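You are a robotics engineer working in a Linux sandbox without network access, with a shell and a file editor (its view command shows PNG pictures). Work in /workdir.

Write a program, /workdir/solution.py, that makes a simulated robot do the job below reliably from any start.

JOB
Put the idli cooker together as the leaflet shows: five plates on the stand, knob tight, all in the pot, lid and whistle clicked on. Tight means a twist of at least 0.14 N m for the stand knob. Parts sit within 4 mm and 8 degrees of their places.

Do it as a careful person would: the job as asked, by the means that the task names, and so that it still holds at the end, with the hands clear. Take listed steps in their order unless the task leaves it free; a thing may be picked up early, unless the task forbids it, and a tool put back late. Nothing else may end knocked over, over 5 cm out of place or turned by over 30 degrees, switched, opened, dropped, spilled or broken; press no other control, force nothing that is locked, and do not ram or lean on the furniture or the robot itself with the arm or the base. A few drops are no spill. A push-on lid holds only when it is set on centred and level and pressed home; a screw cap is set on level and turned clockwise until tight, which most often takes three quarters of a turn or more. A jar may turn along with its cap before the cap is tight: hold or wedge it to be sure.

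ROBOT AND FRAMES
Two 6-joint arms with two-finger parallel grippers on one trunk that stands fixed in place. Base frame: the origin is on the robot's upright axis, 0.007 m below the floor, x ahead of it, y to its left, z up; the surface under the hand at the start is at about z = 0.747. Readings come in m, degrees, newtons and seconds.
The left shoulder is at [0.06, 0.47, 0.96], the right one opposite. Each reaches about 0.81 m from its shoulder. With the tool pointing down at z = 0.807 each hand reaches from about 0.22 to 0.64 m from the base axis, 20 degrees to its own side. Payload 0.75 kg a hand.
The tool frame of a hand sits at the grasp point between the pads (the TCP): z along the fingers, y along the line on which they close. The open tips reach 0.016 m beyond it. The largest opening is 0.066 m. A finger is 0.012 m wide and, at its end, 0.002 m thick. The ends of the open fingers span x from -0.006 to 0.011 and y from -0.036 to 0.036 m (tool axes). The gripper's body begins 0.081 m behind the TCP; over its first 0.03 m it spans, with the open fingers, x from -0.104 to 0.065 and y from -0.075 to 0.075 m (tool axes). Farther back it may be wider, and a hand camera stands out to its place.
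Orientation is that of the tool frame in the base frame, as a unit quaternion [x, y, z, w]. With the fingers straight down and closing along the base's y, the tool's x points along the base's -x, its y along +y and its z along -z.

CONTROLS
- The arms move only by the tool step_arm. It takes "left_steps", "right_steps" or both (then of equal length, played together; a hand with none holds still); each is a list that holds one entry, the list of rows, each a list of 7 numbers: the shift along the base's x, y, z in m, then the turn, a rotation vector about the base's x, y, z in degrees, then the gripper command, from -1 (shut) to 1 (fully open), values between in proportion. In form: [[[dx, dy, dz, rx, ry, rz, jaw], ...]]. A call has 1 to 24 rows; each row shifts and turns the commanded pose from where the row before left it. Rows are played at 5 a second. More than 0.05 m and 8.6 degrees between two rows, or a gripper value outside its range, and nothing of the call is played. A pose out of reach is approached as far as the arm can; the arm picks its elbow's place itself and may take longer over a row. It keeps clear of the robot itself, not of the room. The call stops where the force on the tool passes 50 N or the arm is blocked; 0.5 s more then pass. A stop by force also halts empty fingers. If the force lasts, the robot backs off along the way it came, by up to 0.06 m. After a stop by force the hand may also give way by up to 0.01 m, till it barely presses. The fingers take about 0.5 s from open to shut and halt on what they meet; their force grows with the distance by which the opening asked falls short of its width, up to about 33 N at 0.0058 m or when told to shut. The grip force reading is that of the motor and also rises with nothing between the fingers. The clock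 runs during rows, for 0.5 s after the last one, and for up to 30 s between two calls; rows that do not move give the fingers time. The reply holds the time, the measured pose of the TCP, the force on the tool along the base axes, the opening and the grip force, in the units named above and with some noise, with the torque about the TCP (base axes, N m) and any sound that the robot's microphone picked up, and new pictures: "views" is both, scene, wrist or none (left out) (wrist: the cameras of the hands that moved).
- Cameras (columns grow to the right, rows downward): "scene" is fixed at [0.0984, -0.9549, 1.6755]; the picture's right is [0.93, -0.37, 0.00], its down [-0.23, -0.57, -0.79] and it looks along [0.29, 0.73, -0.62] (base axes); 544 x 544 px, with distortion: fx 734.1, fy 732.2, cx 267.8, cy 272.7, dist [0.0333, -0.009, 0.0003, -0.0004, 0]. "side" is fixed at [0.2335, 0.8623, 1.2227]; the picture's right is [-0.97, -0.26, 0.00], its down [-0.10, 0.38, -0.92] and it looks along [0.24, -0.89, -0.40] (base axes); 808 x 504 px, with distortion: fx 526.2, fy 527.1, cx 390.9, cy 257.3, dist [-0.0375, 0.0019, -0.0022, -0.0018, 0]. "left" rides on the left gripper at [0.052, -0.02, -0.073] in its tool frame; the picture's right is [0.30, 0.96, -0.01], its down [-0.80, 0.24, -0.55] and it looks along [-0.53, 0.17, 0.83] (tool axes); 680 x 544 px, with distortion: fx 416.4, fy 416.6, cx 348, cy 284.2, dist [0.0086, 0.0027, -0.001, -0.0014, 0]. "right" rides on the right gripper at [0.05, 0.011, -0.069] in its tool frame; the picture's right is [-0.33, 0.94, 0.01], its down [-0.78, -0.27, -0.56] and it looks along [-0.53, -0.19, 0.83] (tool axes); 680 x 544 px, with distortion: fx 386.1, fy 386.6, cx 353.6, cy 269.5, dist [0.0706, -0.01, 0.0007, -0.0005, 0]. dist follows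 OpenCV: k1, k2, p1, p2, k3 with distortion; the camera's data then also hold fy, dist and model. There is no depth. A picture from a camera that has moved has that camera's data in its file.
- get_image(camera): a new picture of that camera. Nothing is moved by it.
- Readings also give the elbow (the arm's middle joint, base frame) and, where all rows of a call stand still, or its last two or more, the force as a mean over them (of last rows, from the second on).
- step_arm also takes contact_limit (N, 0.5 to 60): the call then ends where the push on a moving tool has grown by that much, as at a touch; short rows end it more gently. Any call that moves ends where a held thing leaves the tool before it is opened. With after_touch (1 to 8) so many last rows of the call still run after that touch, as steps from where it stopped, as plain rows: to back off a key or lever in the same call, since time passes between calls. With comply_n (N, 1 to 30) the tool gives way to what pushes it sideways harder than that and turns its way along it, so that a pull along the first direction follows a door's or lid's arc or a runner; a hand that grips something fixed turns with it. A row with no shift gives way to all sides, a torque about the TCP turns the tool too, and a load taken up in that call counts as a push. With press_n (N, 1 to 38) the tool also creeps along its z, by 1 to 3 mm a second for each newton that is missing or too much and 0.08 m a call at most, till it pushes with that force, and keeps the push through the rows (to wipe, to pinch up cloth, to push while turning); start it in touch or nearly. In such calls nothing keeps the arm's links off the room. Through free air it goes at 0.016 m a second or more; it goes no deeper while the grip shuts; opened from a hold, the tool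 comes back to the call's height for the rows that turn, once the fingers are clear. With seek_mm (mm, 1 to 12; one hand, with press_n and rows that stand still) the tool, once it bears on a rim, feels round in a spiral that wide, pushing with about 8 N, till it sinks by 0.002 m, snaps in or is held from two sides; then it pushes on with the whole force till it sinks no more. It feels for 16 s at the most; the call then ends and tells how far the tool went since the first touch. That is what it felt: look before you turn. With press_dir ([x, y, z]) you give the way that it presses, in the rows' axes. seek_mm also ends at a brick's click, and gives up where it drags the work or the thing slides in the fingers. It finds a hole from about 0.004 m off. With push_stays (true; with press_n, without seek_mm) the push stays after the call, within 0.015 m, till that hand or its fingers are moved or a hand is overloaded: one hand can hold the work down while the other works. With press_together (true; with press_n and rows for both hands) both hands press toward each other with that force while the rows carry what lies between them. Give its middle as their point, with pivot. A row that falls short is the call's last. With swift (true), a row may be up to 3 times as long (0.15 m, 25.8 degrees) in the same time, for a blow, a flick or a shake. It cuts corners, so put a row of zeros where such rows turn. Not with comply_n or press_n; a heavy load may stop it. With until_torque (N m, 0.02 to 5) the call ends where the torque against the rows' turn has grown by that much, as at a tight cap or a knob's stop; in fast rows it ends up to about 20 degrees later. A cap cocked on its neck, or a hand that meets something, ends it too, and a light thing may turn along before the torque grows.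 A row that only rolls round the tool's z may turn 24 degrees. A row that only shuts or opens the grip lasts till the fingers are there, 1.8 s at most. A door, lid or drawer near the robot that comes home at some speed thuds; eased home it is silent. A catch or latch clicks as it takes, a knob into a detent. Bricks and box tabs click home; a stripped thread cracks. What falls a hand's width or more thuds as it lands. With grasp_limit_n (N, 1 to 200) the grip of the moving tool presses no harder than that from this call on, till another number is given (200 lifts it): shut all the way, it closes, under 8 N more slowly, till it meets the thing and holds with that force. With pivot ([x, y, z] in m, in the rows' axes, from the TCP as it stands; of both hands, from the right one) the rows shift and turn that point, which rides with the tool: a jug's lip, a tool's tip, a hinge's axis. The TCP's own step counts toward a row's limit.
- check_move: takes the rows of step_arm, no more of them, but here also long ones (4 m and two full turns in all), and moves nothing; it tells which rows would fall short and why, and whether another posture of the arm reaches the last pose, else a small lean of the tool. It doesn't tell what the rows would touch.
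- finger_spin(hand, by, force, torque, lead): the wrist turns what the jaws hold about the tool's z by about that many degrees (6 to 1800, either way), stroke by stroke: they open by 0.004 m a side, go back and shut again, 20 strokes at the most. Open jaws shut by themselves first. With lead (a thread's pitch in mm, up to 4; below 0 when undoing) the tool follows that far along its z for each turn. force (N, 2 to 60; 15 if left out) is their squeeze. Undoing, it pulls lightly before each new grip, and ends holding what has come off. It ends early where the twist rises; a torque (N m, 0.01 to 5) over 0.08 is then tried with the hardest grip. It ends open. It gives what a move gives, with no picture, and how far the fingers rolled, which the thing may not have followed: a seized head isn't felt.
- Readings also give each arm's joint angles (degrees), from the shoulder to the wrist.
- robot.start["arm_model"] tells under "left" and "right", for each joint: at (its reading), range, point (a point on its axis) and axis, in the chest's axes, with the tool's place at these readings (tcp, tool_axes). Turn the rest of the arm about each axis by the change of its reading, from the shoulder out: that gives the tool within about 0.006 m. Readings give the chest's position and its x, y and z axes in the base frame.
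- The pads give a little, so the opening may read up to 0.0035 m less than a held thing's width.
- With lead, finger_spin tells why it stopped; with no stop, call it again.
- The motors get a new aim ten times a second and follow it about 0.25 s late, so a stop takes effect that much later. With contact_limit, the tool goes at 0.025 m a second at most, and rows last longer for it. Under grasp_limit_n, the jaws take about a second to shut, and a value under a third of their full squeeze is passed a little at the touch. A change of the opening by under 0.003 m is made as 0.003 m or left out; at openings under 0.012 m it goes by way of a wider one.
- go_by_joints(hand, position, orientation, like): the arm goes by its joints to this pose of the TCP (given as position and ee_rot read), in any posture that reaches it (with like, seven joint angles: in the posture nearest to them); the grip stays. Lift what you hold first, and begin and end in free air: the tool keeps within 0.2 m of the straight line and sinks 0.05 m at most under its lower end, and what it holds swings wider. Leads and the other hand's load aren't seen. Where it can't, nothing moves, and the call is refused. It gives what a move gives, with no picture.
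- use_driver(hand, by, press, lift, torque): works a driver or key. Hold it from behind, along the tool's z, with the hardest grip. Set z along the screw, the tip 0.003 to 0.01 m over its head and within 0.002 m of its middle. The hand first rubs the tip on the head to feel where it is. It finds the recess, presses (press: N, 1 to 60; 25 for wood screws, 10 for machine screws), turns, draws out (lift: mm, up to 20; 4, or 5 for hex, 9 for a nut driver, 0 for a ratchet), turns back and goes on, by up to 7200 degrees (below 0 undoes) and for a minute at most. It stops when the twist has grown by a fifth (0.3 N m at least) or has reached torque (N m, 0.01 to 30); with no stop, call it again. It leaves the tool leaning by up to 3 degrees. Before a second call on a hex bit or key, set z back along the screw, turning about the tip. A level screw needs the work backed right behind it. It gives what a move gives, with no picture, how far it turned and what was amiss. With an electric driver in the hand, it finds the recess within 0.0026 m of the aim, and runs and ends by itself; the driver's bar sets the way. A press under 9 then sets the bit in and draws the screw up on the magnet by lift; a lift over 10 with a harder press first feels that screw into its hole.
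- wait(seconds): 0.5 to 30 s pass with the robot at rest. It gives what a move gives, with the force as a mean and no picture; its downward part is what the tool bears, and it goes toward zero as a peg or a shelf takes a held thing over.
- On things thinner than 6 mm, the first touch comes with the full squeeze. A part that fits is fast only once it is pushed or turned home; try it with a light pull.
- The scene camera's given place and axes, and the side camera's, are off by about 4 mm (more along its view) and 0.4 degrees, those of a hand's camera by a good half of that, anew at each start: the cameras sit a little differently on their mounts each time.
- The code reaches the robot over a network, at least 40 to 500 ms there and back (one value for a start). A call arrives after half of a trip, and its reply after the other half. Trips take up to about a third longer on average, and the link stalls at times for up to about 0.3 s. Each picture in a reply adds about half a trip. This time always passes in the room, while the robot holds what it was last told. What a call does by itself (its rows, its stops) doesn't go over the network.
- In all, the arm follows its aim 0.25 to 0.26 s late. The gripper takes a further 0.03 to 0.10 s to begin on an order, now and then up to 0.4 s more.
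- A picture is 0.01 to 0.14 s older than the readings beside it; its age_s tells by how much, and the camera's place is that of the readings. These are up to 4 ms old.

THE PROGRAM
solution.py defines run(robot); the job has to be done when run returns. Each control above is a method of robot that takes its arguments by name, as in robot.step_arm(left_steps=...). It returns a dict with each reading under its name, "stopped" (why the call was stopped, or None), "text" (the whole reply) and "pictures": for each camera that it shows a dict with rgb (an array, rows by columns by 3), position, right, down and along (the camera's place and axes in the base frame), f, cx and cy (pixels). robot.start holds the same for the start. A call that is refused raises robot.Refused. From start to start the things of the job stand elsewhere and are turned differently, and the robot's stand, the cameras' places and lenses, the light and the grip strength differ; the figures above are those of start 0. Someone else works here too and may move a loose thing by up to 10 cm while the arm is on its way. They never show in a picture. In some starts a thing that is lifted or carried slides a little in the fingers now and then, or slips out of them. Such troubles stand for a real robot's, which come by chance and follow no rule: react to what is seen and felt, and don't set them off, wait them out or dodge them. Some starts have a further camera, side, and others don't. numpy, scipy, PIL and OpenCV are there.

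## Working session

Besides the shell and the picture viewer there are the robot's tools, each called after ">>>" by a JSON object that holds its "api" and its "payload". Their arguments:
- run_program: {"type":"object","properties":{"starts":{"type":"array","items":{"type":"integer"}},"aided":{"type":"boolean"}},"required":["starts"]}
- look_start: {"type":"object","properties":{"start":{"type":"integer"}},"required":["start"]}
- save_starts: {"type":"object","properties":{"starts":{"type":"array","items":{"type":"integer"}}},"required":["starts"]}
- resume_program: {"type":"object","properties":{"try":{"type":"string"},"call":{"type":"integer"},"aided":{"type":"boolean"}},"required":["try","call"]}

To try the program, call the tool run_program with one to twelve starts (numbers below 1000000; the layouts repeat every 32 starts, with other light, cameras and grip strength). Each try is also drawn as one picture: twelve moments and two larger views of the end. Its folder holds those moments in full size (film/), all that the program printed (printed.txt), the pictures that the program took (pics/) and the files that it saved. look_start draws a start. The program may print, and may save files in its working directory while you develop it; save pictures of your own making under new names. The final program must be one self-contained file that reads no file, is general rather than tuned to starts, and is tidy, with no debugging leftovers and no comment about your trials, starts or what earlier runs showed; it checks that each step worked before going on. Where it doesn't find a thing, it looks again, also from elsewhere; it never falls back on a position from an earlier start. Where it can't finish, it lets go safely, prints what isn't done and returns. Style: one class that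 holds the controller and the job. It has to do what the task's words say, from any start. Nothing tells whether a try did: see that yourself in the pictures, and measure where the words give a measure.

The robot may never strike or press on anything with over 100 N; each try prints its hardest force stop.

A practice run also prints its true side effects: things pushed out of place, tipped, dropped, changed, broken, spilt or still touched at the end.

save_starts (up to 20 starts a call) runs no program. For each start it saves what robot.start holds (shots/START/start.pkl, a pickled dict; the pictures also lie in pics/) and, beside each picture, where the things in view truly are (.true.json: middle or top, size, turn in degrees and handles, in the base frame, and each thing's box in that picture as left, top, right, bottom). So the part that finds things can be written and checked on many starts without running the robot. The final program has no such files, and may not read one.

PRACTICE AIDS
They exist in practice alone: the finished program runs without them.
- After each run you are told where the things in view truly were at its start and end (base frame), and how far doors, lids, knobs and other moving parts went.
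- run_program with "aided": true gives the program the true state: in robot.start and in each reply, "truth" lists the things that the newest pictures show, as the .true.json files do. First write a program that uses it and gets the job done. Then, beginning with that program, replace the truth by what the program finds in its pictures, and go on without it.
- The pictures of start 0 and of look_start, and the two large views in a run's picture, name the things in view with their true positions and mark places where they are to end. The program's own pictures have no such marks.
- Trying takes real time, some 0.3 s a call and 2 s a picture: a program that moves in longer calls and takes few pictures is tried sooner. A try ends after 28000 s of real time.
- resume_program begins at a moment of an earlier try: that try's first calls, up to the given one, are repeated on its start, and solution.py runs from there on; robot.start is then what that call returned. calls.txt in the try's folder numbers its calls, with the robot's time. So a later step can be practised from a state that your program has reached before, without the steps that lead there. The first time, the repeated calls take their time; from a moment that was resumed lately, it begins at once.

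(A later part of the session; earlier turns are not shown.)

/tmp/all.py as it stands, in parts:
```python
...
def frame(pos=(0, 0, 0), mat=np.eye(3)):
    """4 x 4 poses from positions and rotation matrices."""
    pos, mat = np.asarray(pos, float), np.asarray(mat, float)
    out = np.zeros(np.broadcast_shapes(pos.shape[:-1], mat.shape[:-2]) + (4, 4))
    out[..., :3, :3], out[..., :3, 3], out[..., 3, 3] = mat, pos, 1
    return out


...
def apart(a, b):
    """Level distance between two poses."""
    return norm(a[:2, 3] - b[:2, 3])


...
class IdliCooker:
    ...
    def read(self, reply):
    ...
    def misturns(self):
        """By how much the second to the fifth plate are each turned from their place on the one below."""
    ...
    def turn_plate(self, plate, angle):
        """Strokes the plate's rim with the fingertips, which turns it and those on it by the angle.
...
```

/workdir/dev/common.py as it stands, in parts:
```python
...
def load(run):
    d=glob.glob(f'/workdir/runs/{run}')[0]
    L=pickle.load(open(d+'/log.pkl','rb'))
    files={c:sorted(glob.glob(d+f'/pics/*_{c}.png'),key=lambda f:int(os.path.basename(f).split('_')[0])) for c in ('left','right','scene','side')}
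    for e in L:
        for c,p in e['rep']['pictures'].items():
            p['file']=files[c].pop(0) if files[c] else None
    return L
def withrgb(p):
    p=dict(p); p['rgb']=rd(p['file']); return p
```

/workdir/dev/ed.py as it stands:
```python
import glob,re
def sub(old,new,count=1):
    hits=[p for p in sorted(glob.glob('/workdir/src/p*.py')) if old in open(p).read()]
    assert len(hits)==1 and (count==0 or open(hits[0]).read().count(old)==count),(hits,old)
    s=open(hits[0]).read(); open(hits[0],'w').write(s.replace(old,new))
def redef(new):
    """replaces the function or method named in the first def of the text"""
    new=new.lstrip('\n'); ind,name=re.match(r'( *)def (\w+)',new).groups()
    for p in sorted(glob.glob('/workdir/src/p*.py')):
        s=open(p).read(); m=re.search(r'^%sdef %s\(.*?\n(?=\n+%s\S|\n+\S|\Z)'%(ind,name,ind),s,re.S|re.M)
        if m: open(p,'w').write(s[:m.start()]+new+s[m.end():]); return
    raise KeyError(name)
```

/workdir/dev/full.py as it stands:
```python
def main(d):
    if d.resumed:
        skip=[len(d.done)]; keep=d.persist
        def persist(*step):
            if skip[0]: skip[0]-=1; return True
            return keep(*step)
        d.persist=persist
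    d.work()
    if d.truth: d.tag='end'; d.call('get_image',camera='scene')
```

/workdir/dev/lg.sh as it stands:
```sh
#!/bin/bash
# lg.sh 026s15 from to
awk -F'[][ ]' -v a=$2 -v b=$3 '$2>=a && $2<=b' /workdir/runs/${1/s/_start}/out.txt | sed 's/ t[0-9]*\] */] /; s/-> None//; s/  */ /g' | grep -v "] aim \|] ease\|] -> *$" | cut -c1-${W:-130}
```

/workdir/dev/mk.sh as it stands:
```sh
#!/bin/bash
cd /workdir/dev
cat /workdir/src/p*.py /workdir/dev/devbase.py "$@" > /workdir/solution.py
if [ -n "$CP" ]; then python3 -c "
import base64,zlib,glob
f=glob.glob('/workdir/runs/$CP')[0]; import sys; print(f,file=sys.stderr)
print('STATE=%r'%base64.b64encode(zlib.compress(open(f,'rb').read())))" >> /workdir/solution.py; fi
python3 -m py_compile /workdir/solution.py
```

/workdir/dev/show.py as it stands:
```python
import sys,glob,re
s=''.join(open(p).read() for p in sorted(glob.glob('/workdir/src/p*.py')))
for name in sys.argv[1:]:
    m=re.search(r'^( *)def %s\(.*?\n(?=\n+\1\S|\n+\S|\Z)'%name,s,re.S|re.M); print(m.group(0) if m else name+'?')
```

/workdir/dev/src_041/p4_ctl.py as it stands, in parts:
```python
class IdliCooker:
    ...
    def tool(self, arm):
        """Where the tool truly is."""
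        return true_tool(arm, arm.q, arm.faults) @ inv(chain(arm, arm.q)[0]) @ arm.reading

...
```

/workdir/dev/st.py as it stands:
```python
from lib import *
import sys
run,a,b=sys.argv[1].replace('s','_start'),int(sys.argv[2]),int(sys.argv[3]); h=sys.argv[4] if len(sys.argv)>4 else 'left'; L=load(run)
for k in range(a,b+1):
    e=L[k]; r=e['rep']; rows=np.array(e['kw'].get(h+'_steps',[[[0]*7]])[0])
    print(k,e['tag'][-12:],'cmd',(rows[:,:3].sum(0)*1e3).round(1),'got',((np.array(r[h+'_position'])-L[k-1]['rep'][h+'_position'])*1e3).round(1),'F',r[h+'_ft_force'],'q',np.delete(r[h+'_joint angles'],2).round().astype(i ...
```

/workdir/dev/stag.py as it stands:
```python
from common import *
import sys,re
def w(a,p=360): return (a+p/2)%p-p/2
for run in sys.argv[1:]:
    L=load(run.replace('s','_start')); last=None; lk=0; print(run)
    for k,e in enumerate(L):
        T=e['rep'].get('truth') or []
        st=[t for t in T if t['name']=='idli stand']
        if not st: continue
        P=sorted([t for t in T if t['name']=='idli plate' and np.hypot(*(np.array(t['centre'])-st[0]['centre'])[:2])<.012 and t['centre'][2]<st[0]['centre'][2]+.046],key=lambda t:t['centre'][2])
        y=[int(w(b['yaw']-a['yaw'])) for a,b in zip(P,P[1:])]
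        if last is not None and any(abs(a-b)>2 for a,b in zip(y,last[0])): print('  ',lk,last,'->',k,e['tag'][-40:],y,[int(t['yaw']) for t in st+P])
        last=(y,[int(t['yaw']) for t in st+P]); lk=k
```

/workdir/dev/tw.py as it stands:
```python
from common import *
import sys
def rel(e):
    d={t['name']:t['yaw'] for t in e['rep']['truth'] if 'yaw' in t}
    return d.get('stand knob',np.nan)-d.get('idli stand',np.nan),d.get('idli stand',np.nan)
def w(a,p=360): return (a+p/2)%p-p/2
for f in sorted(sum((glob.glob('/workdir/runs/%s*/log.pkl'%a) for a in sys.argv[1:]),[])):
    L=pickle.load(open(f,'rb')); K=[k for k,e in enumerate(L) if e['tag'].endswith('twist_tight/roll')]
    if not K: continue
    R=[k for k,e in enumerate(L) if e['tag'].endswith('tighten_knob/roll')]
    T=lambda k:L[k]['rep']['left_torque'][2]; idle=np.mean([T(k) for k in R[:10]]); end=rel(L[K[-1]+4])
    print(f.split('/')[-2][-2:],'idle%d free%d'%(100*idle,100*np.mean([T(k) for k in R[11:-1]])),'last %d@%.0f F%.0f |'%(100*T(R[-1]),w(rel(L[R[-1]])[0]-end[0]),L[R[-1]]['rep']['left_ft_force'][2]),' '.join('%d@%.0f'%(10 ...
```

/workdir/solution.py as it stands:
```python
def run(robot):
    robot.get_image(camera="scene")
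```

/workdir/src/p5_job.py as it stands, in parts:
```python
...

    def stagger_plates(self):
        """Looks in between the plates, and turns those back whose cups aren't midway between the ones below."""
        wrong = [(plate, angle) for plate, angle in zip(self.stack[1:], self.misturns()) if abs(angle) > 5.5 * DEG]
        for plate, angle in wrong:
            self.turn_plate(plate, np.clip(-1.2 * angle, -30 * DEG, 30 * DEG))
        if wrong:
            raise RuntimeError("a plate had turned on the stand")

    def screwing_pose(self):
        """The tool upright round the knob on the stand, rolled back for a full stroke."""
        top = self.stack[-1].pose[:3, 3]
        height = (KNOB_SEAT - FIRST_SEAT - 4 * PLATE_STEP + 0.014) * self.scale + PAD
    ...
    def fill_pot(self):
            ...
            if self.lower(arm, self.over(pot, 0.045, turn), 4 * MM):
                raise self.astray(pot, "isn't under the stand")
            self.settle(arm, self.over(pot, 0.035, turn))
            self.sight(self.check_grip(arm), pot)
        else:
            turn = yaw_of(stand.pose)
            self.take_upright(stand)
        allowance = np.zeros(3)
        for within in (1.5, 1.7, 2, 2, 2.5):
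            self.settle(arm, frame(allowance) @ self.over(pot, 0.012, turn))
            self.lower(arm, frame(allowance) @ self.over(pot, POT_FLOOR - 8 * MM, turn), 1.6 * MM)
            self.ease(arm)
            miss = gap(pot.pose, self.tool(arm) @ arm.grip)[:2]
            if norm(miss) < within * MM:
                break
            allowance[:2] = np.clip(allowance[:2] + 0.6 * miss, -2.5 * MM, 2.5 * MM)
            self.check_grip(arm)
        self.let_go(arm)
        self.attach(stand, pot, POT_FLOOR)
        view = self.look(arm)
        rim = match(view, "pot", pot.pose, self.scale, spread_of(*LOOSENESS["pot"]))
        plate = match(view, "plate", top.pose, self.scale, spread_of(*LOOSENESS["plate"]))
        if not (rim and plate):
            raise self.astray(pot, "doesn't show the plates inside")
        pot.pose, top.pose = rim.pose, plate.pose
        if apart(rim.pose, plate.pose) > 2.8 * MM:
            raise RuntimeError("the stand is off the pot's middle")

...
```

```bash
cd /workdir/dev; grep -n "self.tight" ../src/p4_ctl.py | head -3; cat > e_tmp.py <<'EOF'
from ed import *
sub('''        for within in (1.5, 1.7, 2, 2, 2.5):''','''        for within in (1.3, 1.4, 1.6, 1.8, 2):''')
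sub('''            miss = gap(pot.pose, self.tool(arm) @ arm.grip)[:2]
''','''            miss = gap(pot.pose, self.tool(arm) @ arm.grip @ frame([0, 0, KNOB_SEAT]))[:2]
''')
sub('''        if apart(rim.pose, plate.pose) > 2.8 * MM:
            raise''','''        if apart(rim.pose, plate.pose) > self.off_middle:
            self.off_middle = min(self.off_middle + 0.3 * MM, 3.2 * MM)
            raise''')
EOF
python3 e_tmp.py; python3 show.py __init__ | tail -22; python3 stag.py 044s89 041s88 041s83 | cut -c1-190
```

```text
13:        self.scale, self.board, self.outline, self.lane, self.tight = 1.0, 0.755, None, None, False
399:        return np.maximum(worst, self.in_lane(thing, spots)) if self.tight else worst
550:        nested = (self.pot, self.stand) if self.tight and thing.kind in ("pot", "stand") else ()
    def __init__(self, robot):
        self.robot = robot
        self.left, self.right = self.arms = [read_arm(robot.start, hand) for hand in ("left", "right")]
        self.things = [Record(kind=kind, name=name, pose=None, parts=[], base=None) for kind, name in (
            ("pot", "pot"), ("lid", "lid"), ("stand", "stand"), ("knob", "knob"), ("whistle", "whistle"),
            *(("plate", f"plate {number}") for number in range(1, 6)))]
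        self.pot, self.lid, self.stand, self.knob, self.whistle, *self.plates = self.things
        self.scale, self.board, self.outline, self.lane, self.tight = 1.0, 0.755, None, None, False
        self.sightings, self.stack, self.strays, self.snaps, self.handles_seen = [], [], [], 0, 0
        self.read(robot.start)
        for arm in self.arms:
            arm.faults, arm.slack = np.zeros(len(FAULT_SPREAD)), np.array([0, 0.2, 0.15, 0, 0, 0]) * DEG
            arm.aim = arm.q - sag(arm, arm.q) + arm.slack
            arm.jaw, arm.held, arm.grip, arm.eased, arm.free_height = 1.0, None, None, None, 0
            arm.strength, arm.blocked = STRONG_SHOULDER, []
            arm.cast = colour_cast(np.asarray(robot.start["pictures"][arm.name]["rgb"]))
            self.view_of(arm, robot.start)

044s89
   299 ([61, 60], [-104, 105, 166, -134]) -> 300 thread_plate/let_go/ease [49, 74] [-105, 104, 153, -133]
   437 ([49, 74, 60, 61], [-105, 104, 153, -133, -73, -12]) -> 438 stagger_plates/turn_plate [64, 74, 60, 60] [-101, 109, 173, -113, -53, 7]
   450 ([64, 74, 60, 61], [-101, 109, 173, -113, -53, 8]) -> 451 stagger_plates/turn_plate [64, 68, 59, 61] [-104, 106, 170, -122, -63, -2]
   481 ([64, 68, 60, 60], [-104, 106, 170, -122, -62, -2]) -> 482 stagger_plates/turn_plate [65, 63, 60, 60] [-105, 104, 169, -128, -68, -8]
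041s88
   330 ([60], [-12, -150, -90]) -> 331 thread_plate/lower [75] [-17, -162, -87]
   471 ([75, 56, 60, 60], [-17, -162, -87, -31, 29, 89]) -> 472 stagger_plates/turn_plate [66, 56, 60, 60] [-20, -165, -99, -43, 17, 77]
   507 ([67, 55, 60, 60], [-20, -166, -99, -44, 16, 76]) -> 508 stagger_plates/turn_plate [60, 55, 61, 60] [-22, -167, -107, -52, 9, 69]
   536 ([60, 56, 60, 60], [-22, -167, -107, -51, 9, 69]) -> 537 stagger_plates/turn_plate [61, 64, 60, 60] [-19, -165, -104, -40, 20, 80]
041s83
   320 ([59, 59, 60], [-167, 180, -121, -62, -2]) -> 321 thread_plate/let_go/ease [60, 54, 63] [-167, 179, -121, -67, -4]
   406 ([59, 53, 65, 60], [-167, 179, -122, -69, -4, 56]) -> 407 stagger_plates/turn_plate [59, 69, 65, 60] [-167, 179, -122, -53, 12, 72]
   439 ([59, 69, 65, 60], [-167, 179, -122, -53, 12, 72]) -> 440 stagger_plates/turn_plate [59, 63, 65, 60] [-168, 178, -123, -60, 5, 65]
   455 ([59, 63, 65, 60], [-168, 178, -123, -60, 5, 65]) -> 456 stagger_plates/turn_plate [59, 63, 62, 60] [-169, 177, -124, -61, 1, 61]
```

```bash
cd /workdir/dev; cat > e_tmp.py <<'EOF'
from ed import *
sub('''        self.read(robot.start)
        for arm in self.arms:
            arm.faults''','''        self.off_middle = 2 * MM
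        self.read(robot.start)
        for arm in self.arms:
            arm.faults''')
redef('''
    def stagger_plates(self):
        """Looks in between the plates, and turns those back whose cups aren't midway between the ones below."""
        for _ in range(2):
            wrong = [(plate, angle) for plate, angle in zip(self.stack[1:], self.misturns()) if abs(angle) > 5.5 * DEG]
            if not wrong:
                return
            for plate, angle in wrong:
                self.turn_plate(plate, np.clip(-1.2 * angle, -30 * DEG, 30 * DEG))
        raise RuntimeError("a plate had turned on the stand")
''')
EOF
python3 e_tmp.py; ./mk.sh full.py
```

```text
(no output)
```

>>> {"api": "run_program", "payload": {"starts": [92,93,94,95,96,97,98,99], "aided": true}}

```text
start 92: the program ran to its end; ended at 1831 s after 937 calls; force stops 0; side effects: none; picture: runs/046_start92/film.png
truly, at the start (base frame, m): idli pot middle [0.536, -0.021, 0.833], turned -81.0 degrees; idli stand middle [0.406, 0.177, 0.824], turned 164.0 degrees; idli plate middle [0.326, 0.306, 0.773], turned -34.0 degrees; idli plate middle [0.275, 0.524, 0.77], turned -25.0 degrees; idli plate middle [0.505, 0.304, 0.773], turned 55.0 degrees; idli plate middle [0.492, 0.456, 0.773], turned -104.0 degrees; idli plate middle [0.55, 0.159, 0.773], turned -24.0 degrees; stand knob middle [0.281, 0.103, 0.769], turned -156.0 degrees; idli pot lid middle [0.364, -0.057, 0.783], turned 79.0 degrees; whistle middle [0.314, 0.032, 0.769], turned -119.0 degrees; green board middle [0.436, 0.196, 0.752], turned -84.0 degrees; idli cooker leaflet middle [0.776, 0.268, 0.879], turned -82.0 degrees
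truly, at the end (base frame, m): idli pot middle [0.334, 0.132, 0.833], turned -60.0 degrees; idli stand middle [0.335, 0.133, 0.828], turned -105.0 degrees; idli plate middle [0.334, 0.133, 0.847], turned 120.0 degrees; idli plate middle [0.334, 0.133, 0.867], turned 180.0 degrees; idli plate middle [0.335, 0.133, 0.827], turned 61.0 degrees; idli plate middle [0.335, 0.133, 0.787], turned -59.0 degrees; idli plate middle [0.335, 0.133, 0.807], turned 1.0 degrees; stand knob middle [0.335, 0.133, 0.893], turned -78.0 degrees; idli pot lid middle [0.334, 0.132, 0.925], turned 63.0 degrees; whistle middle [0.334, 0.132, 0.949], turned -111.0 degrees; yellow sweet box right back ear middle [0.579, -0.455, 0.748], turned to 0.0 degrees (shut 90.0, open 0.0); yellow sweet box right side middle [0.569, -0.357, 0.748], turned to 0.0 degrees (shut 90.0, open 0.0); yellow sweet box right lid wing middle [0.599, -0.551, 0.748], turned to 0.0 degrees (shut 90.0, open 0.0); green board middle [0.436, 0.196, 0.752], turned -84.0 degrees; yellow sweet box right front ear middle [0.558, -0.255, 0.748], turned to -0.0 degrees (shut 90.0, open 0.0)
truly, parts that move: yellow sweet box right back ear turns from 90 (shut) to 0 (open) degrees: 0 at the start, 0 to 0 on the way, 0 at the end; yellow sweet box right side turns from 90 (shut) to 0 (open) degrees: 0 at the start, 0 to 0 on the way, 0 at the end; yellow sweet box right lid wing turns from 90 (shut) to 0 (open) degrees: 0 at the start, 0 to 0 on the way, 0 at the end; yellow sweet box right front ear turns from 90 (shut) to 0 (open) degrees: -0 at the start, -0 to -0 on the way, -0 at the end; yellow sweet box inner wall turns from 90 (shut) to 0 (open) degrees: 0 at the start, 0 to 0 on the way, 0 at the end; yellow sweet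 box wall top turns from 90 (shut) to 0 (open) degrees: -0 at the start, -0 to -0 on the way, -0 at the end; yellow sweet box front wall turns from 90 (shut) to 0 (open) degrees: -0 at the start, -0 to -0 on the way, -0 at the end
Setback: the plate slipped out of the fingers.
Setback: the plate has moved.
Setback: the plate slipped out of the fingers.
Setback: the plate slipped out of the fingers.
The idli cooker is put together.

start 93: the program ran to its end; ended at 1497 s after 884 calls; force stops 0; side effects: none; picture: runs/046_start93/film.png
truly, at the start (base frame, m): idli pot middle [0.51, -0.034, 0.825], turned -80.0 degrees; idli stand middle [0.4, 0.175, 0.815], turned -120.0 degrees; idli plate middle [0.376, 0.317, 0.764], turned -124.0 degrees; idli plate middle [0.363, 0.542, 0.758], turned 152.0 degrees; idli plate middle [0.543, 0.313, 0.764], turned 40.0 degrees; idli plate middle [0.575, 0.493, 0.763], turned 93.0 degrees; idli plate middle [0.573, 0.149, 0.764], turned -92.0 degrees; stand knob middle [0.276, 0.108, 0.76], turned 7.0 degrees; idli pot lid middle [0.349, -0.076, 0.773], turned 160.0 degrees; whistle middle [0.276, 0.14, 0.759], turned -16.0 degrees; green board middle [0.45, 0.195, 0.743], turned -93.0 degrees; yellow sweet box right front ear middle [0.5, -0.27, 0.738], turned to -0.0 degrees (shut 90.0, open 0.0)
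truly, at the end (base frame, m): idli pot middle [0.337, 0.115, 0.825], turned -83.0 degrees; idli stand middle [0.337, 0.114, 0.819], turned 144.0 degrees; idli plate middle [0.338, 0.114, 0.839], turned 99.0 degrees; idli plate middle [0.338, 0.114, 0.859], turned 159.0 degrees; idli plate middle [0.337, 0.114, 0.778], turned -80.0 degrees; idli plate middle [0.337, 0.114, 0.818], turned 39.0 degrees; idli plate middle [0.337, 0.114, 0.798], turned -21.0 degrees; stand knob middle [0.337, 0.114, 0.886], turned -159.0 degrees; idli pot lid middle [0.337, 0.115, 0.918], turned 130.0 degrees; whistle middle [0.337, 0.115, 0.943], turned -1.0 degrees; yellow sweet box right back ear middle [0.489, -0.47, 0.738], turned to 0.0 degrees (shut 90.0, open 0.0); yellow sweet box right side middle [0.494, -0.372, 0.738], turned to 0.0 degrees (shut 90.0, open 0.0); yellow sweet box right lid wing middle [0.493, -0.568, 0.738], turned to 0.0 degrees (shut 90.0, open 0.0); yellow sweet box right front ear middle [0.5, -0.27, 0.738], turned to -0.0 degrees (shut 90.0, open 0.0); yellow sweet box back wall middle [0.602, -0.477, 0.738], turned to -0.0 degrees (shut 90.0, open 0.0); yellow sweet box lid middle [0.597, -0.571, 0.738], turned to 0.0 degrees (shut 90.0, open 0.0)
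truly, parts that move: yellow sweet box right front ear turns from 90 (shut) to 0 (open) degrees: -0 at the start, -0 to -0 on the way, -0 at the end; yellow sweet box right back ear turns from 90 (shut) to 0 (open) degrees: 0 at the start, 0 to 0 on the way, 0 at the end; yellow sweet box right side turns from 90 (shut) to 0 (open) degrees: 0 at the start, 0 to 0 on the way, 0 at the end; yellow sweet box right lid wing turns from 90 (shut) to 0 (open) degrees: 0 at the start, 0 to 0 on the way, 0 at the end; yellow sweet box back wall turns from 90 (shut) to 0 (open) degrees: -0 at the start, -0 to -0 on the way, -0 at the end; yellow sweet box inner wall turns from 90 (shut) to 0 (open) degrees: 0 at the start, 0 to 0 on the way, 0 at the end; yellow sweet box wall top turns from 90 (shut) to 0 (open) degrees: -0 at the start, -0 to -0 on the way, -0 at the end; yellow sweet box front wall turns from 90 (shut) to 0 (open) degrees: -0 at the start, -0 to -0 on the way, -0 at the end
Setback: the plate slipped out of the fingers.
Setback: the plate slipped out of the fingers.
Setback: the stand has moved.
The idli cooker is put together.

start 94: the program ran to its end; ended at 1800 s after 1005 calls; force stops 0; side effects: none; picture: runs/046_start94/film.png
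truly, at the start (base frame, m): idli pot middle [0.554, -0.224, 0.831], turned -85.0 degrees; idli stand middle [0.399, -0.094, 0.822], turned 11.0 degrees; idli plate middle [0.396, 0.104, 0.772], turned 3.0 degrees; idli plate middle [0.379, 0.313, 0.772], turned 170.0 degrees; idli plate middle [0.553, 0.134, 0.772], turned 87.0 degrees; idli plate middle [0.57, 0.303, 0.772], turned 19.0 degrees; idli plate middle [0.573, -0.01, 0.772], turned -131.0 degrees; stand knob middle [0.357, 0.01, 0.768], turned 150.0 degrees; idli pot lid middle [0.388, -0.272, 0.782], turned -23.0 degrees; whistle middle [0.336, -0.025, 0.767], turned -27.0 degrees; green board middle [0.484, 0.014, 0.751], turned -91.0 degrees
truly, at the end (base frame, m): idli pot middle [0.379, 0.196, 0.831], turned -18.0 degrees; idli stand middle [0.378, 0.196, 0.826], turned 142.0 degrees; idli plate middle [0.379, 0.197, 0.845], turned 163.0 degrees; idli plate middle [0.378, 0.197, 0.865], turned -137.0 degrees; idli plate middle [0.378, 0.197, 0.825], turned 102.0 degrees; idli plate middle [0.379, 0.197, 0.806], turned 43.0 degrees; idli plate middle [0.379, 0.197, 0.786], turned -18.0 degrees; stand knob middle [0.378, 0.196, 0.891], turned 33.0 degrees; idli pot lid middle [0.379, 0.196, 0.922], turned 21.0 degrees; whistle middle [0.379, 0.196, 0.946], turned 76.0 degrees; yellow sweet box right front ear middle [0.548, -0.459, 0.747], turned to -0.0 degrees (shut 90.0, open 0.0); yellow sweet box right side middle [0.545, -0.56, 0.747], turned to 0.0 degrees (shut 90.0, open 0.0); yellow sweet box right back ear middle [0.542, -0.659, 0.747], turned to 0.0 degrees (shut 90.0, open 0.0); yellow sweet box front wall middle [0.662, -0.464, 0.747], turned to -0.0 degrees (shut 90.0, open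 0.0); yellow sweet box wall top middle [0.663, -0.439, 0.747], turned to -0.0 degrees (shut 90.0, open 0.0)
truly, parts that move: yellow sweet box right front ear turns from 90 (shut) to 0 (open) degrees: -0 at the start, -0 to -0 on the way, -0 at the end; yellow sweet box right side turns from 90 (shut) to 0 (open) degrees: 0 at the start, 0 to 0 on the way, 0 at the end; yellow sweet box right back ear turns from 90 (shut) to 0 (open) degrees: 0 at the start, 0 to 0 on the way, 0 at the end; yellow sweet box front wall turns from 90 (shut) to 0 (open) degrees: -0 at the start, -0 to -0 on the way, -0 at the end; yellow sweet box wall top turns from 90 (shut) to 0 (open) degrees: -0 at the start, -0 to -0 on the way, -0 at the end; yellow sweet box inner wall turns from 90 (shut) to 0 (open) degrees: 0 at the start, 0 to 0 on the way, 0 at the end
The idli cooker is put together.

start 95: the program ran to its end; ended at 2158 s after 1179 calls; force stops 0; side effects: none; picture: runs/046_start95/film.png
truly, at the start (base frame, m): idli pot middle [0.561, -0.246, 0.821], turned -88.0 degrees; idli stand middle [0.403, -0.085, 0.812], turned 84.0 degrees; idli plate middle [0.4, 0.072, 0.76], turned -29.0 degrees; idli plate middle [0.359, 0.294, 0.757], turned -96.0 degrees; idli plate middle [0.542, 0.082, 0.76], turned -37.0 degrees; idli plate middle [0.57, 0.224, 0.76], turned -133.0 degrees; idli plate middle [0.587, -0.071, 0.76], turned -125.0 degrees; stand knob middle [0.345, -0.182, 0.756], turned -83.0 degrees; idli pot lid middle [0.345, -0.303, 0.77], turned -91.0 degrees; whistle middle [0.277, 0.029, 0.744], turned 85.0 degrees; green board middle [0.465, -0.031, 0.739], turned -92.0 degrees; yellow sweet box right front ear middle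 [0.524, -0.495, 0.734], turned to -0.0 degrees (shut 90.0, open 0.0); mango sweet middle [0.707, -0.284, 0.779], turned 90.0 degrees; mango sweet middle [0.7, -0.347, 0.779], turned 87.0 degrees
truly, at the end (base frame, m): idli pot middle [0.363, 0.152, 0.821], turned -50.0 degrees; idli stand middle [0.362, 0.153, 0.816], turned 41.0 degrees; idli plate middle [0.362, 0.153, 0.774], turned -57.0 degrees; idli plate middle [0.363, 0.153, 0.856], turned -171.0 degrees; idli plate middle [0.363, 0.152, 0.815], turned 69.0 degrees; idli plate middle [0.362, 0.152, 0.835], turned 134.0 degrees; idli plate middle [0.363, 0.153, 0.795], turned 4.0 degrees; stand knob middle [0.362, 0.153, 0.883], turned -165.0 degrees; idli pot lid middle [0.363, 0.152, 0.916], turned -91.0 degrees; whistle middle [0.363, 0.152, 0.94], turned -142.0 degrees; yellow sweet box right front ear middle [0.524, -0.495, 0.734], turned to -0.0 degrees (shut 90.0, open 0.0); yellow sweet box right side middle [0.52, -0.597, 0.734], turned to 0.0 degrees (shut 90.0, open 0.0); yellow sweet box right back ear middle [0.516, -0.696, 0.734], turned to 0.0 degrees (shut 90.0, open 0.0); yellow sweet box wall top middle [0.638, -0.476, 0.734], turned to -0.0 degrees (shut 90.0, open 0.0); yellow sweet box inner wall middle [0.639, -0.451, 0.734], turned to 0.0 degrees (shut 90.0, open 0.0); yellow sweet box front wall middle [0.637, -0.502, 0.734], turned to -0.0 degrees (shut 90.0, open 0.0)
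truly, parts that move: yellow sweet box right front ear turns from 90 (shut) to 0 (open) degrees: -0 at the start, -0 to -0 on the way, -0 at the end; yellow sweet box right side turns from 90 (shut) to 0 (open) degrees: 0 at the start, 0 to 0 on the way, 0 at the end; yellow sweet box right back ear turns from 90 (shut) to 0 (open) degrees: 0 at the start, 0 to 0 on the way, 0 at the end; yellow sweet box wall top turns from 90 (shut) to 0 (open) degrees: -0 at the start, -0 to -0 on the way, -0 at the end; yellow sweet box inner wall turns from 90 (shut) to 0 (open) degrees: 0 at the start, 0 to 0 on the way, 0 at the end; yellow sweet box front wall turns from 90 (shut) to 0 (open) degrees: -0 at the start, -0 to -0 on the way, -0 at the end
Setback: something is in the hand's way.
Setback: something is in the hand's way.
Setback: something is in the hand's way.
Setback: the pot has moved.
The idli cooker is put together.

start 96: the program ran to its end; ended at 1833 s after 1134 calls; force stops 0; side effects: none; picture: runs/046_start96/film.png
truly, at the start (base frame, m): idli pot middle [0.547, -0.282, 0.834], turned 88.0 degrees; idli stand middle [0.444, 0.034, 0.825], turned 45.0 degrees; idli plate middle [0.426, 0.161, 0.774], turned 85.0 degrees; idli plate middle [0.387, 0.337, 0.774], turned 7.0 degrees; idli plate middle [0.582, 0.157, 0.774], turned -161.0 degrees; idli plate middle [0.586, 0.33, 0.774], turned 87.0 degrees; idli plate middle [0.578, 0.014, 0.774], turned 89.0 degrees; stand knob middle [0.302, 0.172, 0.758], turned -81.0 degrees; idli pot lid middle [0.361, -0.171, 0.783], turned -74.0 degrees; whistle middle [0.286, 0.058, 0.758], turned 129.0 degrees; green board middle [0.473, 0.052, 0.753], turned -97.0 degrees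; yellow sweet box right front ear middle [0.495, -0.423, 0.749], turned to -0.0 degrees (shut 90.0, open 0.0)
truly, at the end (base frame, m): idli pot middle [0.382, 0.201, 0.834], turned 177.0 degrees; idli stand middle [0.383, 0.201, 0.829], turned 145.0 degrees; idli plate middle [0.383, 0.201, 0.788], turned 174.0 degrees; idli plate middle [0.383, 0.201, 0.868], turned 57.0 degrees; idli plate middle [0.383, 0.201, 0.828], turned -66.0 degrees; idli plate middle [0.383, 0.201, 0.848], turned -6.0 degrees; idli plate middle [0.383, 0.201, 0.808], turned -126.0 degrees; stand knob middle [0.383, 0.201, 0.894], turned -43.0 degrees; idli pot lid middle [0.382, 0.201, 0.927], turned -59.0 degrees; whistle middle [0.382, 0.201, 0.95], turned 100.0 degrees; yellow sweet box right side middle [0.483, -0.524, 0.749], turned to 0.0 degrees (shut 90.0, open 0.0); yellow sweet box right front ear middle [0.495, -0.423, 0.749], turned to -0.0 degrees (shut 90.0, open 0.0); yellow sweet box right back ear middle [0.471, -0.622, 0.749], turned to 0.0 degrees (shut 90.0, open 0.0); yellow sweet box middle [0.596, -0.538, 0.749], turned 173.0 degrees; yellow sweet box front wall middle [0.608, -0.439, 0.749], turned to -0.0 degrees (shut 90.0, open 0.0); yellow sweet box wall top middle [0.611, -0.414, 0.749], turned to -0.0 degrees (shut 90.0, open 0.0)
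truly, parts that move: yellow sweet box right front ear turns from 90 (shut) to 0 (open) degrees: -0 at the start, -0 to -0 on the way, -0 at the end; yellow sweet box right side turns from 90 (shut) to 0 (open) degrees: 0 at the start, 0 to 0 on the way, 0 at the end; yellow sweet box right back ear turns from 90 (shut) to 0 (open) degrees: 0 at the start, 0 to 0 on the way, 0 at the end; yellow sweet box front wall turns from 90 (shut) to 0 (open) degrees: -0 at the start, -0 to -0 on the way, -0 at the end; yellow sweet box wall top turns from 90 (shut) to 0 (open) degrees: -0 at the start, -0 to -0 on the way, -0 at the end; yellow sweet box inner wall turns from 90 (shut) to 0 (open) degrees: 0 at the start, 0 to 0 on the way, 0 at the end
Setback: the stand isn't under the plate's hub.
Setback: the stand has moved.
The idli cooker is put together.

start 97: the program ran to its end; ended at 1822 s after 1062 calls; force stops 1, the hardest at 50 N; side effects: none; picture: runs/046_start97/film.png
truly, at the start (base frame, m): idli pot middle [0.618, -0.084, 0.829], turned -83.0 degrees; idli stand middle [0.457, 0.078, 0.82], turned -51.0 degrees; idli plate middle [0.42, 0.194, 0.768], turned 83.0 degrees; idli plate middle [0.378, 0.413, 0.768], turned -56.0 degrees; idli plate middle [0.562, 0.244, 0.768], turned 166.0 degrees; idli plate middle [0.564, 0.403, 0.768], turned -140.0 degrees; idli plate middle [0.627, 0.091, 0.768], turned -128.0 degrees; stand knob middle [0.336, 0.089, 0.764], turned 64.0 degrees; idli pot lid middle [0.429, -0.195, 0.778], turned -84.0 degrees; whistle middle [0.324, 0.049, 0.763], turned 140.0 degrees; green board middle [0.502, 0.111, 0.746], turned -88.0 degrees; yellow sweet box right front ear middle [0.594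, -0.347, 0.742], turned to -0.0 degrees (shut 90.0, open 0.0)
truly, at the end (base frame, m): idli pot middle [0.385, 0.155, 0.829], turned -62.0 degrees; idli stand middle [0.385, 0.153, 0.824], turned -168.0 degrees; idli plate middle [0.385, 0.153, 0.782], turned -62.0 degrees; idli plate middle [0.385, 0.154, 0.864], turned 177.0 degrees; idli plate middle [0.385, 0.154, 0.823], turned 57.0 degrees; idli plate middle [0.385, 0.154, 0.844], turned 116.0 degrees; idli plate middle [0.385, 0.153, 0.803], turned -7.0 degrees; stand knob middle [0.385, 0.153, 0.891], turned -131.0 degrees; idli pot lid middle [0.385, 0.155, 0.924], turned -69.0 degrees; whistle middle [0.385, 0.155, 0.949], turned 158.0 degrees; yellow sweet box right side middle [0.597, -0.449, 0.742], turned to 0.0 degrees (shut 90.0, open 0.0); yellow sweet box right back ear middle [0.601, -0.548, 0.742], turned to 0.0 degrees (shut 90.0, open 0.0); yellow sweet box right front ear middle [0.594, -0.347, 0.742], turned to -0.0 degrees (shut 90.0, open 0.0)
truly, parts that move: yellow sweet box right front ear turns from 90 (shut) to 0 (open) degrees: -0 at the start, -0 to -0 on the way, -0 at the end; yellow sweet box right side turns from 90 (shut) to 0 (open) degrees: 0 at the start, 0 to 0 on the way, 0 at the end; yellow sweet box right back ear turns from 90 (shut) to 0 (open) degrees: 0 at the start, 0 to 0 on the way, 0 at the end; yellow sweet box inner wall turns from 90 (shut) to 0 (open) degrees: 0 at the start, 0 to 0 on the way, 0 at the end; yellow sweet box wall top turns from 90 (shut) to 0 (open) degrees: -0 at the start, -0 to -0 on the way, -0 at the end; yellow sweet box front wall turns from 90 (shut) to 0 (open) degrees: -0 at the start, -0 to -0 on the way, -0 at the end
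Setback: the plate isn't between the fingers.
Setback: a plate had turned on the stand.
The idli cooker is put together.

start 98: the program ran to its end; ended at 1698 s after 1022 calls; force stops 0; side effects: none; picture: runs/046_start98/film.png
truly, at the start (base frame, m): idli pot middle [0.573, -0.187, 0.821], turned -73.0 degrees; idli stand middle [0.429, 0.023, 0.812], turned -85.0 degrees; idli plate middle [0.359, 0.121, 0.76], turned 114.0 degrees; idli plate middle [0.294, 0.367, 0.757], turned -151.0 degrees; idli plate middle [0.524, 0.163, 0.76], turned 179.0 degrees; idli plate middle [0.494, 0.313, 0.76], turned -170.0 degrees; idli plate middle [0.565, -0.004, 0.76], turned -97.0 degrees; stand knob middle [0.323, 0.012, 0.756], turned 64.0 degrees; idli pot lid middle [0.397, -0.151, 0.77], turned 60.0 degrees; whistle middle [0.301, -0.041, 0.755], turned 135.0 degrees; green board middle [0.445, 0.044, 0.738], turned -83.0 degrees
truly, at the end (base frame, m): idli pot middle [0.32, 0.111, 0.821], turned -45.0 degrees; idli stand middle [0.32, 0.112, 0.816], turned -63.0 degrees; idli plate middle [0.32, 0.112, 0.774], turned 139.0 degrees; idli plate middle [0.32, 0.112, 0.856], turned 16.0 degrees; idli plate middle [0.32, 0.112, 0.815], turned -103.0 degrees; idli plate middle [0.32, 0.112, 0.836], turned -43.0 degrees; idli plate middle [0.32, 0.112, 0.795], turned -161.0 degrees; stand knob middle [0.32, 0.112, 0.883], turned -177.0 degrees; idli pot lid middle [0.32, 0.111, 0.917], turned 60.0 degrees; whistle middle [0.32, 0.111, 0.941], turned 141.0 degrees; yellow sweet box right front ear middle [0.575, -0.405, 0.734], turned to -0.0 degrees (shut 90.0, open 0.0); napkin middle [0.585, 0.557, 0.747], its own corners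 [[0.567, 0.505, 0.733], [0.518, 0.594, 0.756], [0.533, 0.582, 0.747], [0.659, 0.5, 0.733]], 29% lying open; yellow sweet box right side middle [0.587, -0.506, 0.734], turned to 0.0 degrees (shut 90.0, open 0.0); yellow sweet box right back ear middle [0.599, -0.604, 0.734], turned to 0.0 degrees (shut 90.0, open 0.0)
truly, parts that move: yellow sweet box right front ear turns from 90 (shut) to 0 (open) degrees: -0 at the start, -0 to -0 on the way, -0 at the end; yellow sweet box right side turns from 90 (shut) to 0 (open) degrees: 0 at the start, 0 to 0 on the way, 0 at the end; yellow sweet box right back ear turns from 90 (shut) to 0 (open) degrees: 0 at the start, 0 to 0 on the way, 0 at the end; yellow sweet box inner wall turns from 90 (shut) to 0 (open) degrees: 0 at the start, 0 to 0 on the way, 0 at the end; yellow sweet box wall top turns from 90 (shut) to 0 (open) degrees: -0 at the start, -0 to -0 on the way, -0 at the end; yellow sweet box front wall turns from 90 (shut) to 0 (open) degrees: -0 at the start, -0 to -0 on the way, -0 at the end
The idli cooker is put together.

start 99: the program ran to its end; ended at 1613 s after 919 calls; force stops 0; side effects: none; picture: runs/046_start99/film.png
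truly, at the start (base frame, m): idli pot middle [0.539, -0.189, 0.838], turned -110.0 degrees; idli stand middle [0.4, -0.02, 0.829], turned -158.0 degrees; idli plate middle [0.352, 0.118, 0.776], turned 80.0 degrees; idli plate middle [0.329, 0.354, 0.775], turned 143.0 degrees; idli plate middle [0.508, 0.14, 0.776], turned 172.0 degrees; idli plate middle [0.549, 0.283, 0.776], turned -149.0 degrees; idli plate middle [0.563, -0.024, 0.776], turned -125.0 degrees; stand knob middle [0.28, -0.014, 0.772], turned 130.0 degrees; idli pot lid middle [0.383, -0.27, 0.786], turned 39.0 degrees; whistle middle [0.385, -0.094, 0.771], turned 79.0 degrees; green board middle [0.439, 0.038, 0.754], turned -91.0 degrees
truly, at the end (base frame, m): idli pot middle [0.335, 0.125, 0.838], turned -118.0 degrees; idli stand middle [0.335, 0.125, 0.833], turned -96.0 degrees; idli plate middle [0.335, 0.126, 0.853], turned 64.0 degrees; idli plate middle [0.334, 0.125, 0.874], turned 123.0 degrees; idli plate middle [0.334, 0.125, 0.832], turned 4.0 degrees; idli plate middle [0.335, 0.125, 0.791], turned -117.0 degrees; idli plate middle [0.335, 0.125, 0.811], turned -56.0 degrees; stand knob middle [0.335, 0.125, 0.901], turned -127.0 degrees; idli pot lid middle [0.335, 0.125, 0.935], turned 24.0 degrees; whistle middle [0.335, 0.125, 0.96], turned 109.0 degrees; yellow sweet box right side middle [0.508, -0.501, 0.75], turned to 0.0 degrees (shut 90.0, open 0.0); yellow sweet box right front ear middle [0.51, -0.399, 0.75], turned to -0.0 degrees (shut 90.0, open 0.0); yellow sweet box right back ear middle [0.507, -0.599, 0.75], turned to 0.0 degrees (shut 90.0, open 0.0); yellow sweet box middle [0.622, -0.502, 0.75], turned 179.0 degrees; yellow sweet box front wall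 middle [0.624, -0.403, 0.75], turned to -0.0 degrees (shut 90.0, open 0.0); yellow sweet box wall top middle [0.624, -0.377, 0.75], turned to -0.0 degrees (shut 90.0, open 0.0)
truly, parts that move: yellow sweet box right side turns from 90 (shut) to 0 (open) degrees: 0 at the start, 0 to 0 on the way, 0 at the end; yellow sweet box right front ear turns from 90 (shut) to 0 (open) degrees: -0 at the start, -0 to -0 on the way, -0 at the end; yellow sweet box right back ear turns from 90 (shut) to 0 (open) degrees: 0 at the start, 0 to 0 on the way, 0 at the end; yellow sweet box right lid wing turns from 90 (shut) to 0 (open) degrees: 0 at the start, 0 to 0 on the way, 0 at the end; yellow sweet box front wall turns from 90 (shut) to 0 (open) degrees: -0 at the start, -0 to -0 on the way, -0 at the end; yellow sweet box inner wall turns from 90 (shut) to 0 (open) degrees: 0 at the start, 0 to 0 on the way, 0 at the end; yellow sweet box wall top turns from 90 (shut) to 0 (open) degrees: -0 at the start, -0 to -0 on the way, -0 at the end
Setback: the whistle has moved.
The idli cooker is put together.
```

```bash
cd /workdir/dev; cp -r ../src src_046; python3 ev.py 046; grep -n "RAISE\|STOP" ../runs/046_start9[567]/out.txt ../runs/044_start91/out.txt | sed 's/.*runs.0\(..\)_start\(..\).out.txt:[0-9]*:/\1s\2 /' | cut -c1-170
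```

```text
046_start92 t1829 st1.4/4 kn120.8 lid0.0/142.9 wh0.0/38.3 stag[60, 60, 59, 60] top60 tilt0.0 tw12 0.43 R4 {'thud'}
046_start93 t1496 st1.0/4 kn120.4 lid0.0/143.1 wh0.0/38.5 stag[59, 60, 60, 60] top62 tilt0.0 tw4 0.41 R3 {'thud'}
046_start94 t1800 st1.0/4 kn120.4 lid0.0/143.9 wh0.0/38.8 stag[61, 59, 61, 60] top61 tilt0.0 tw2 0.37 R0 
046_start95 t2157 st1.4/4 kn120.6 lid0.0/143.2 wh0.0/39.2 stag[61, 65, 65, 55] top59 tilt0.0 tw2 0.38 R4 
046_start96 t1833 st1.0/4 kn121.0 lid0.0/144.0 wh0.0/38.0 stag[60, 60, 60, 63] top60 tilt0.0 tw10 0.30 R2 
046_start97 t1822 st2.0/4 kn120.6 lid0.0/144.1 wh0.0/38.2 stag[55, 64, 59, 61] top59 tilt0.0 tw4 0.38 R2 
046_start98 t1698 st1.0/4 kn120.8 lid0.0/143.2 wh0.0/38.0 stag[60, 58, 60, 59] top61 tilt0.0 tw3 0.42 R0 
046_start99 t1613 st0.0/4 kn120.2 lid0.0/143.3 wh0.0/38.5 stag[61, 60, 60, 59] top61 tilt0.0 tw5 0.40 R1 
46s95 [183 t444]     RAISE settle right <579.2 -69.7 809.4 y10 t30.0> 0.0015 : something is in the hand's way
46s95 [205 t512]     RAISE settle right <579.1 -69.5 809.3 y10 t30.0> 0.0015 : something is in the hand's way
46s95 [227 t581]     RAISE settle right <579.1 -69.8 809.1 y10 t30.0> 0.0015 : something is in the hand's way
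46s95 [857 t1675]      RAISE grasp right pot <-39.8 61.0 143.8 y30 t37.0> : the pot has moved
46s96 [213 t468] RAISE thread_plate 2 : the stand isn't under the plate's hub
46s96 [760 t1275]      RAISE grasp left stand <0.0 0.0 143.6 y-120 t0.0> : the stand has moved
46s97 [280 t542]       STOP stopped in row 1 (left hand): the force on the tool passed its limit at 50 N (the readings are from after the stop); the commanded pose is now
46s97 [308 t584]   RAISE grasp left plate 5 <-2.9 -0.8 34.0 y-165 t0.0> : the plate isn't between the fingers
46s97 [474 t907] RAISE stagger_plates  : a plate had turned on the stand
44s91 [118 t309]   RAISE grasp left plate 3 <2.9 -0.8 34.4 y-15 t0.0> : the plate has moved
44s91 [816 t1331]   RAISE travel left <363.5 139.5 973.0 y-30 t10.0> : there is no free way for the hand
```

```bash
cd /workdir/dev; python3 st.py 046s95 176 184 right | cut -c1-150; python3 st.py 046s97 276 283 | cut -c1-150;  W=120 ./lg.sh 046s97 268 284 | head -14; python3 tw.py 046_start96 046_start92 | cut -c1-200
```

```text
176 _down/let_go cmd [0. 0. 0.] got [0.  0.  0.5] F [0.5, -1.4, -6.0] q [61 46 46 -4 66  1] 
177 ift/put_down cmd [0. 0. 0.] got [0. 0. 0.] F [-0.6, -0.6, -6.3] q [61 46 46 -4 66  1] 
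178 grasp/travel cmd [ 210.8 -143.9  -29.3] got [ 209.6 -141.    -1.8] F [2.3, 2.1, 6.5] q [ 43  51  40 -21  62  38] 
179 grasp/travel cmd [ -0.2   1.9 -94.6] got [ -0.1   1.4 -93.2] F [4.8, 4.8, 6.2] q [ 43  55  50 -24  49  43] 
180 t/take/grasp cmd [0. 0. 0.] got [0.1 0.  0. ] F [4.1, 4.3, 5.8] q [ 43  55  50 -24  49  43] 
181 t/take/grasp cmd [0. 0. 0.] got [ 0.3 -0.7 -1.8] F [5.8, 5.4, 5.6] q [ 43  55  50 -24  48  44] 
182 grasp/settle cmd [ -4.1   1.7 -22.9] got [ -1.6   1.5 -13.2] F [-2.3, -2.8, 9.4] q [ 44  56  51 -25  47  44] 
183 grasp/settle cmd [ 2.3 -1.9 -7.2] got [1.1 1.5 0.4] F [-19.0, -16.0, 13.0] q [ 44  56  51 -25  47  44] 
184 ease cmd [ 1.2  3.1 16.5] got [-0.4  0.8 -0.5] F [-1.9, 0.4, 5.7] q [ 44  56  50 -25  47  43] 
276 _plate/lower cmd [-2.5  1.7 -8.3] got [-0.3  0.5 -4.2] F [1.0, -2.8, 11.0] q [ 38  24 100   0  54  23] 
277 _plate/lower cmd [ 0.3 -2.5 -4. ] got [ 1.2 -1.  -0.1] F [-4.9, 5.2, 15.5] q [ 38  24 100   0  54  23] 
278 _plate/lower cmd [-0.7  0.6 -1.9] got [ 0.8 -0.7 -0.3] F [-4.9, 4.2, 18.1] q [ 38  24 100   0  53  23] 
279 _plate/lower cmd [-0.7  0.6 -1.9] got [0. 0. 0.] F [-7.2, 7.3, 15.4] q [ 38  24 100   0  53  23] 
280 /let_go/ease cmd [ 2.9 -0.   7.1] got [-0.7  1.4 -3.9] F [3.6, -2.8, 0.3] q [ 38  25 100   0  53  23] stopped in row 1 (left hand): the force on t
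281 plate/let_go cmd [0. 0. 0.] got [-0.1 -0.1  0. ] F [4.6, -3.0, -2.0] q [ 38  25 100   0  53  23] 
282 plate/let_go cmd [  2.5  -1.7 112.9] got [  4.2  -2.3 103.2] F [1.2, -0.5, -9.3] q [38 16 92  0 68 23] 
283 plate/let_go cmd [0. 0. 0.] got [ 0.  -0.5  0.9] F [4.4, -3.5, -6.7] q [38 16 92  0 69 23] 
[279] lower left <392.1 207.8 821.6 y-15 t0.4> 0.004 -> True at <393.1 207.6 836.0 y-15 t0.3> F15.4 T0.03 w16.8
[279] let_go left 0.0928
[280] STOP stopped in row 1 (left hand): the force on the tool passed its limit at 50 N (the readings are from after the
[283] threaded plate 2
[284] sight view284 stand -> True <388.8 210.5 751.9 y-3 t0.0>
[284] -> True 
92 idle1 free1 last 16@32 F12 | 20@28 18@23 26@18 26@13 27@9 26@8 35@5 27@4 28@4 36@3 38@1 48@0 spin26
96 idle0 free5 last 23@24 F14 | 23@21 26@17 25@15 32@10 33@8 22@8 9@8 38@4 11@3 49@-1 spin1
```

```bash
cd /workdir/dev; W=140 ./lg.sh 046s95 176 262 | grep -v "sight\|travel\|review\|locate\|-> None" | head -40; python3 - <<'EOF'
from lib import *
L=load('046_start95')
for k in (180,183,205,227):
    print(k,[(t['name'][-6:],t['centre'],t.get('tilt')) for t in L[k]['rep']['truth'] if np.hypot(t['centre'][0]-.55,t['centre'][1]+.1)<.2])
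im=withrgb(L[180]['rep']['pictures']['right'])['rgb']; im0=withrgb(L[0]['rep']['pictures']['scene'])['rgb']
cv2.imwrite('/tmp/a.png',np.hstack([im,im0])[:,:,::-1])
EOF
```

```text
[177] -> True 
[177] plan_fit plate 5 stand (0.103 0.03105) [-0.7576] arr(7,) -> (inf None None) 
[177] shift plate 5
[177] plan_shift plate 5 None -> (4.661 <1.9 1.9 35.0 y-135 t30.0> <460.0 -60.0 746.5 y-180 t0.0> right) 
[177] take right plate 5 <1.9 1.9 35.0 y-135 t30.0>
[177] grasp right plate 5 <1.9 1.9 35.0 y-135 t30.0>
[183] RAISE settle right <579.2 -69.7 809.4 y10 t30.0> 0.0015 : something is in the hand's way
[195] thread_plate 2
[195] make_room 
[195] bring stand
[195] plan_fit plate 5 stand (0.103 0.03105) [-0.7576] arr(7,) -> (inf None None) 
[195] shift plate 5
[195] plan_shift plate 5 None -> (5.673 <1.9 1.9 35.0 y-135 t30.0> <460.0 -60.0 746.5 y-180 t0.0> right) 
[195] take right plate 5 <1.9 1.9 35.0 y-135 t30.0>
[195] grasp right plate 5 <1.9 1.9 35.0 y-135 t30.0>
[205] RAISE settle right <579.1 -69.5 809.3 y10 t30.0> 0.0015 : something is in the hand's way
[217] thread_plate 2
[217] make_room 
[217] bring stand
[217] plan_fit plate 5 stand (0.103 0.03105) [-0.7576] arr(7,) -> (inf None None) 
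[217] shift plate 5
[217] plan_shift plate 5 None -> (6.665 <1.9 1.9 35.0 y-135 t30.0> <460.0 -60.0 746.5 y-180 t0.0> right) 
[217] take right plate 5 <1.9 1.9 35.0 y-135 t30.0>
[217] grasp right plate 5 <1.9 1.9 35.0 y-135 t30.0>
[227] RAISE settle right <579.1 -69.8 809.1 y10 t30.0> 0.0015 : something is in the hand's way
[239] thread_plate 2
[239] make_room 
[239] bring stand
[239] plan_fit plate 5 stand (0.103 0.03105) [-0.7576] arr(7,) -> (inf None None) 
[239] shift plate 5
[239] plan_shift plate 5 None -> (6.803 <5.3 3.1 34.0 y-150 t50.0> <360.0 -80.0 746.5 y105 t0.0> right) 
[239] take right plate 5 <5.3 3.1 34.0 y-150 t50.0>
[239] grasp right plate 5 <5.3 3.1 34.0 y-150 t50.0>
[249] settle right <576.2 -68.7 806.9 y-5 t50.0> 0.0015 at <576.7 -69.1 806.5 y-5 t50.0> F5.9 T0.14 w37.7
[256] lower right <576.2 -68.7 779.9 y-5 t50.0> 0.0035 -> False at <576.6 -68.1 778.3 y-5 t50.0> F7.8 T-0.42 w37.7
[262] settle right <576.2 -68.7 778.9 y-5 t50.0> at <576.3 -68.9 779.6 y-5 t50.1> F-9.5 T-0.14 w37.7
180 [('li pot', [0.561, -0.246, 0.821], 0), (' plate', [0.542, 0.082, 0.76], 0), (' plate', [0.587, -0.071, 0.76], 0), (' board', [0.465, -0.031, 0.739], 0)]
183 [('li pot', [0.56, -0.245, 0.822], 0), (' plate', [0.542, 0.082, 0.76], 0), (' plate', [0.587, -0.071, 0.76], 0), (' board', [0.465, -0.031, 0.739], 0)]
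205 [('li pot', [0.559, -0.244, 0.821], 0), (' plate', [0.542, 0.082, 0.76], 0), (' plate', [0.587, -0.071, 0.76], 0), (' board', [0.465, -0.031, 0.739], 0)]
227 [('li pot', [0.559, -0.243, 0.821], 0), (' plate', [0.542, 0.082, 0.76], 0), (' plate', [0.587, -0.071, 0.76], 0), (' board', [0.465, -0.031, 0.739], 0)]
```

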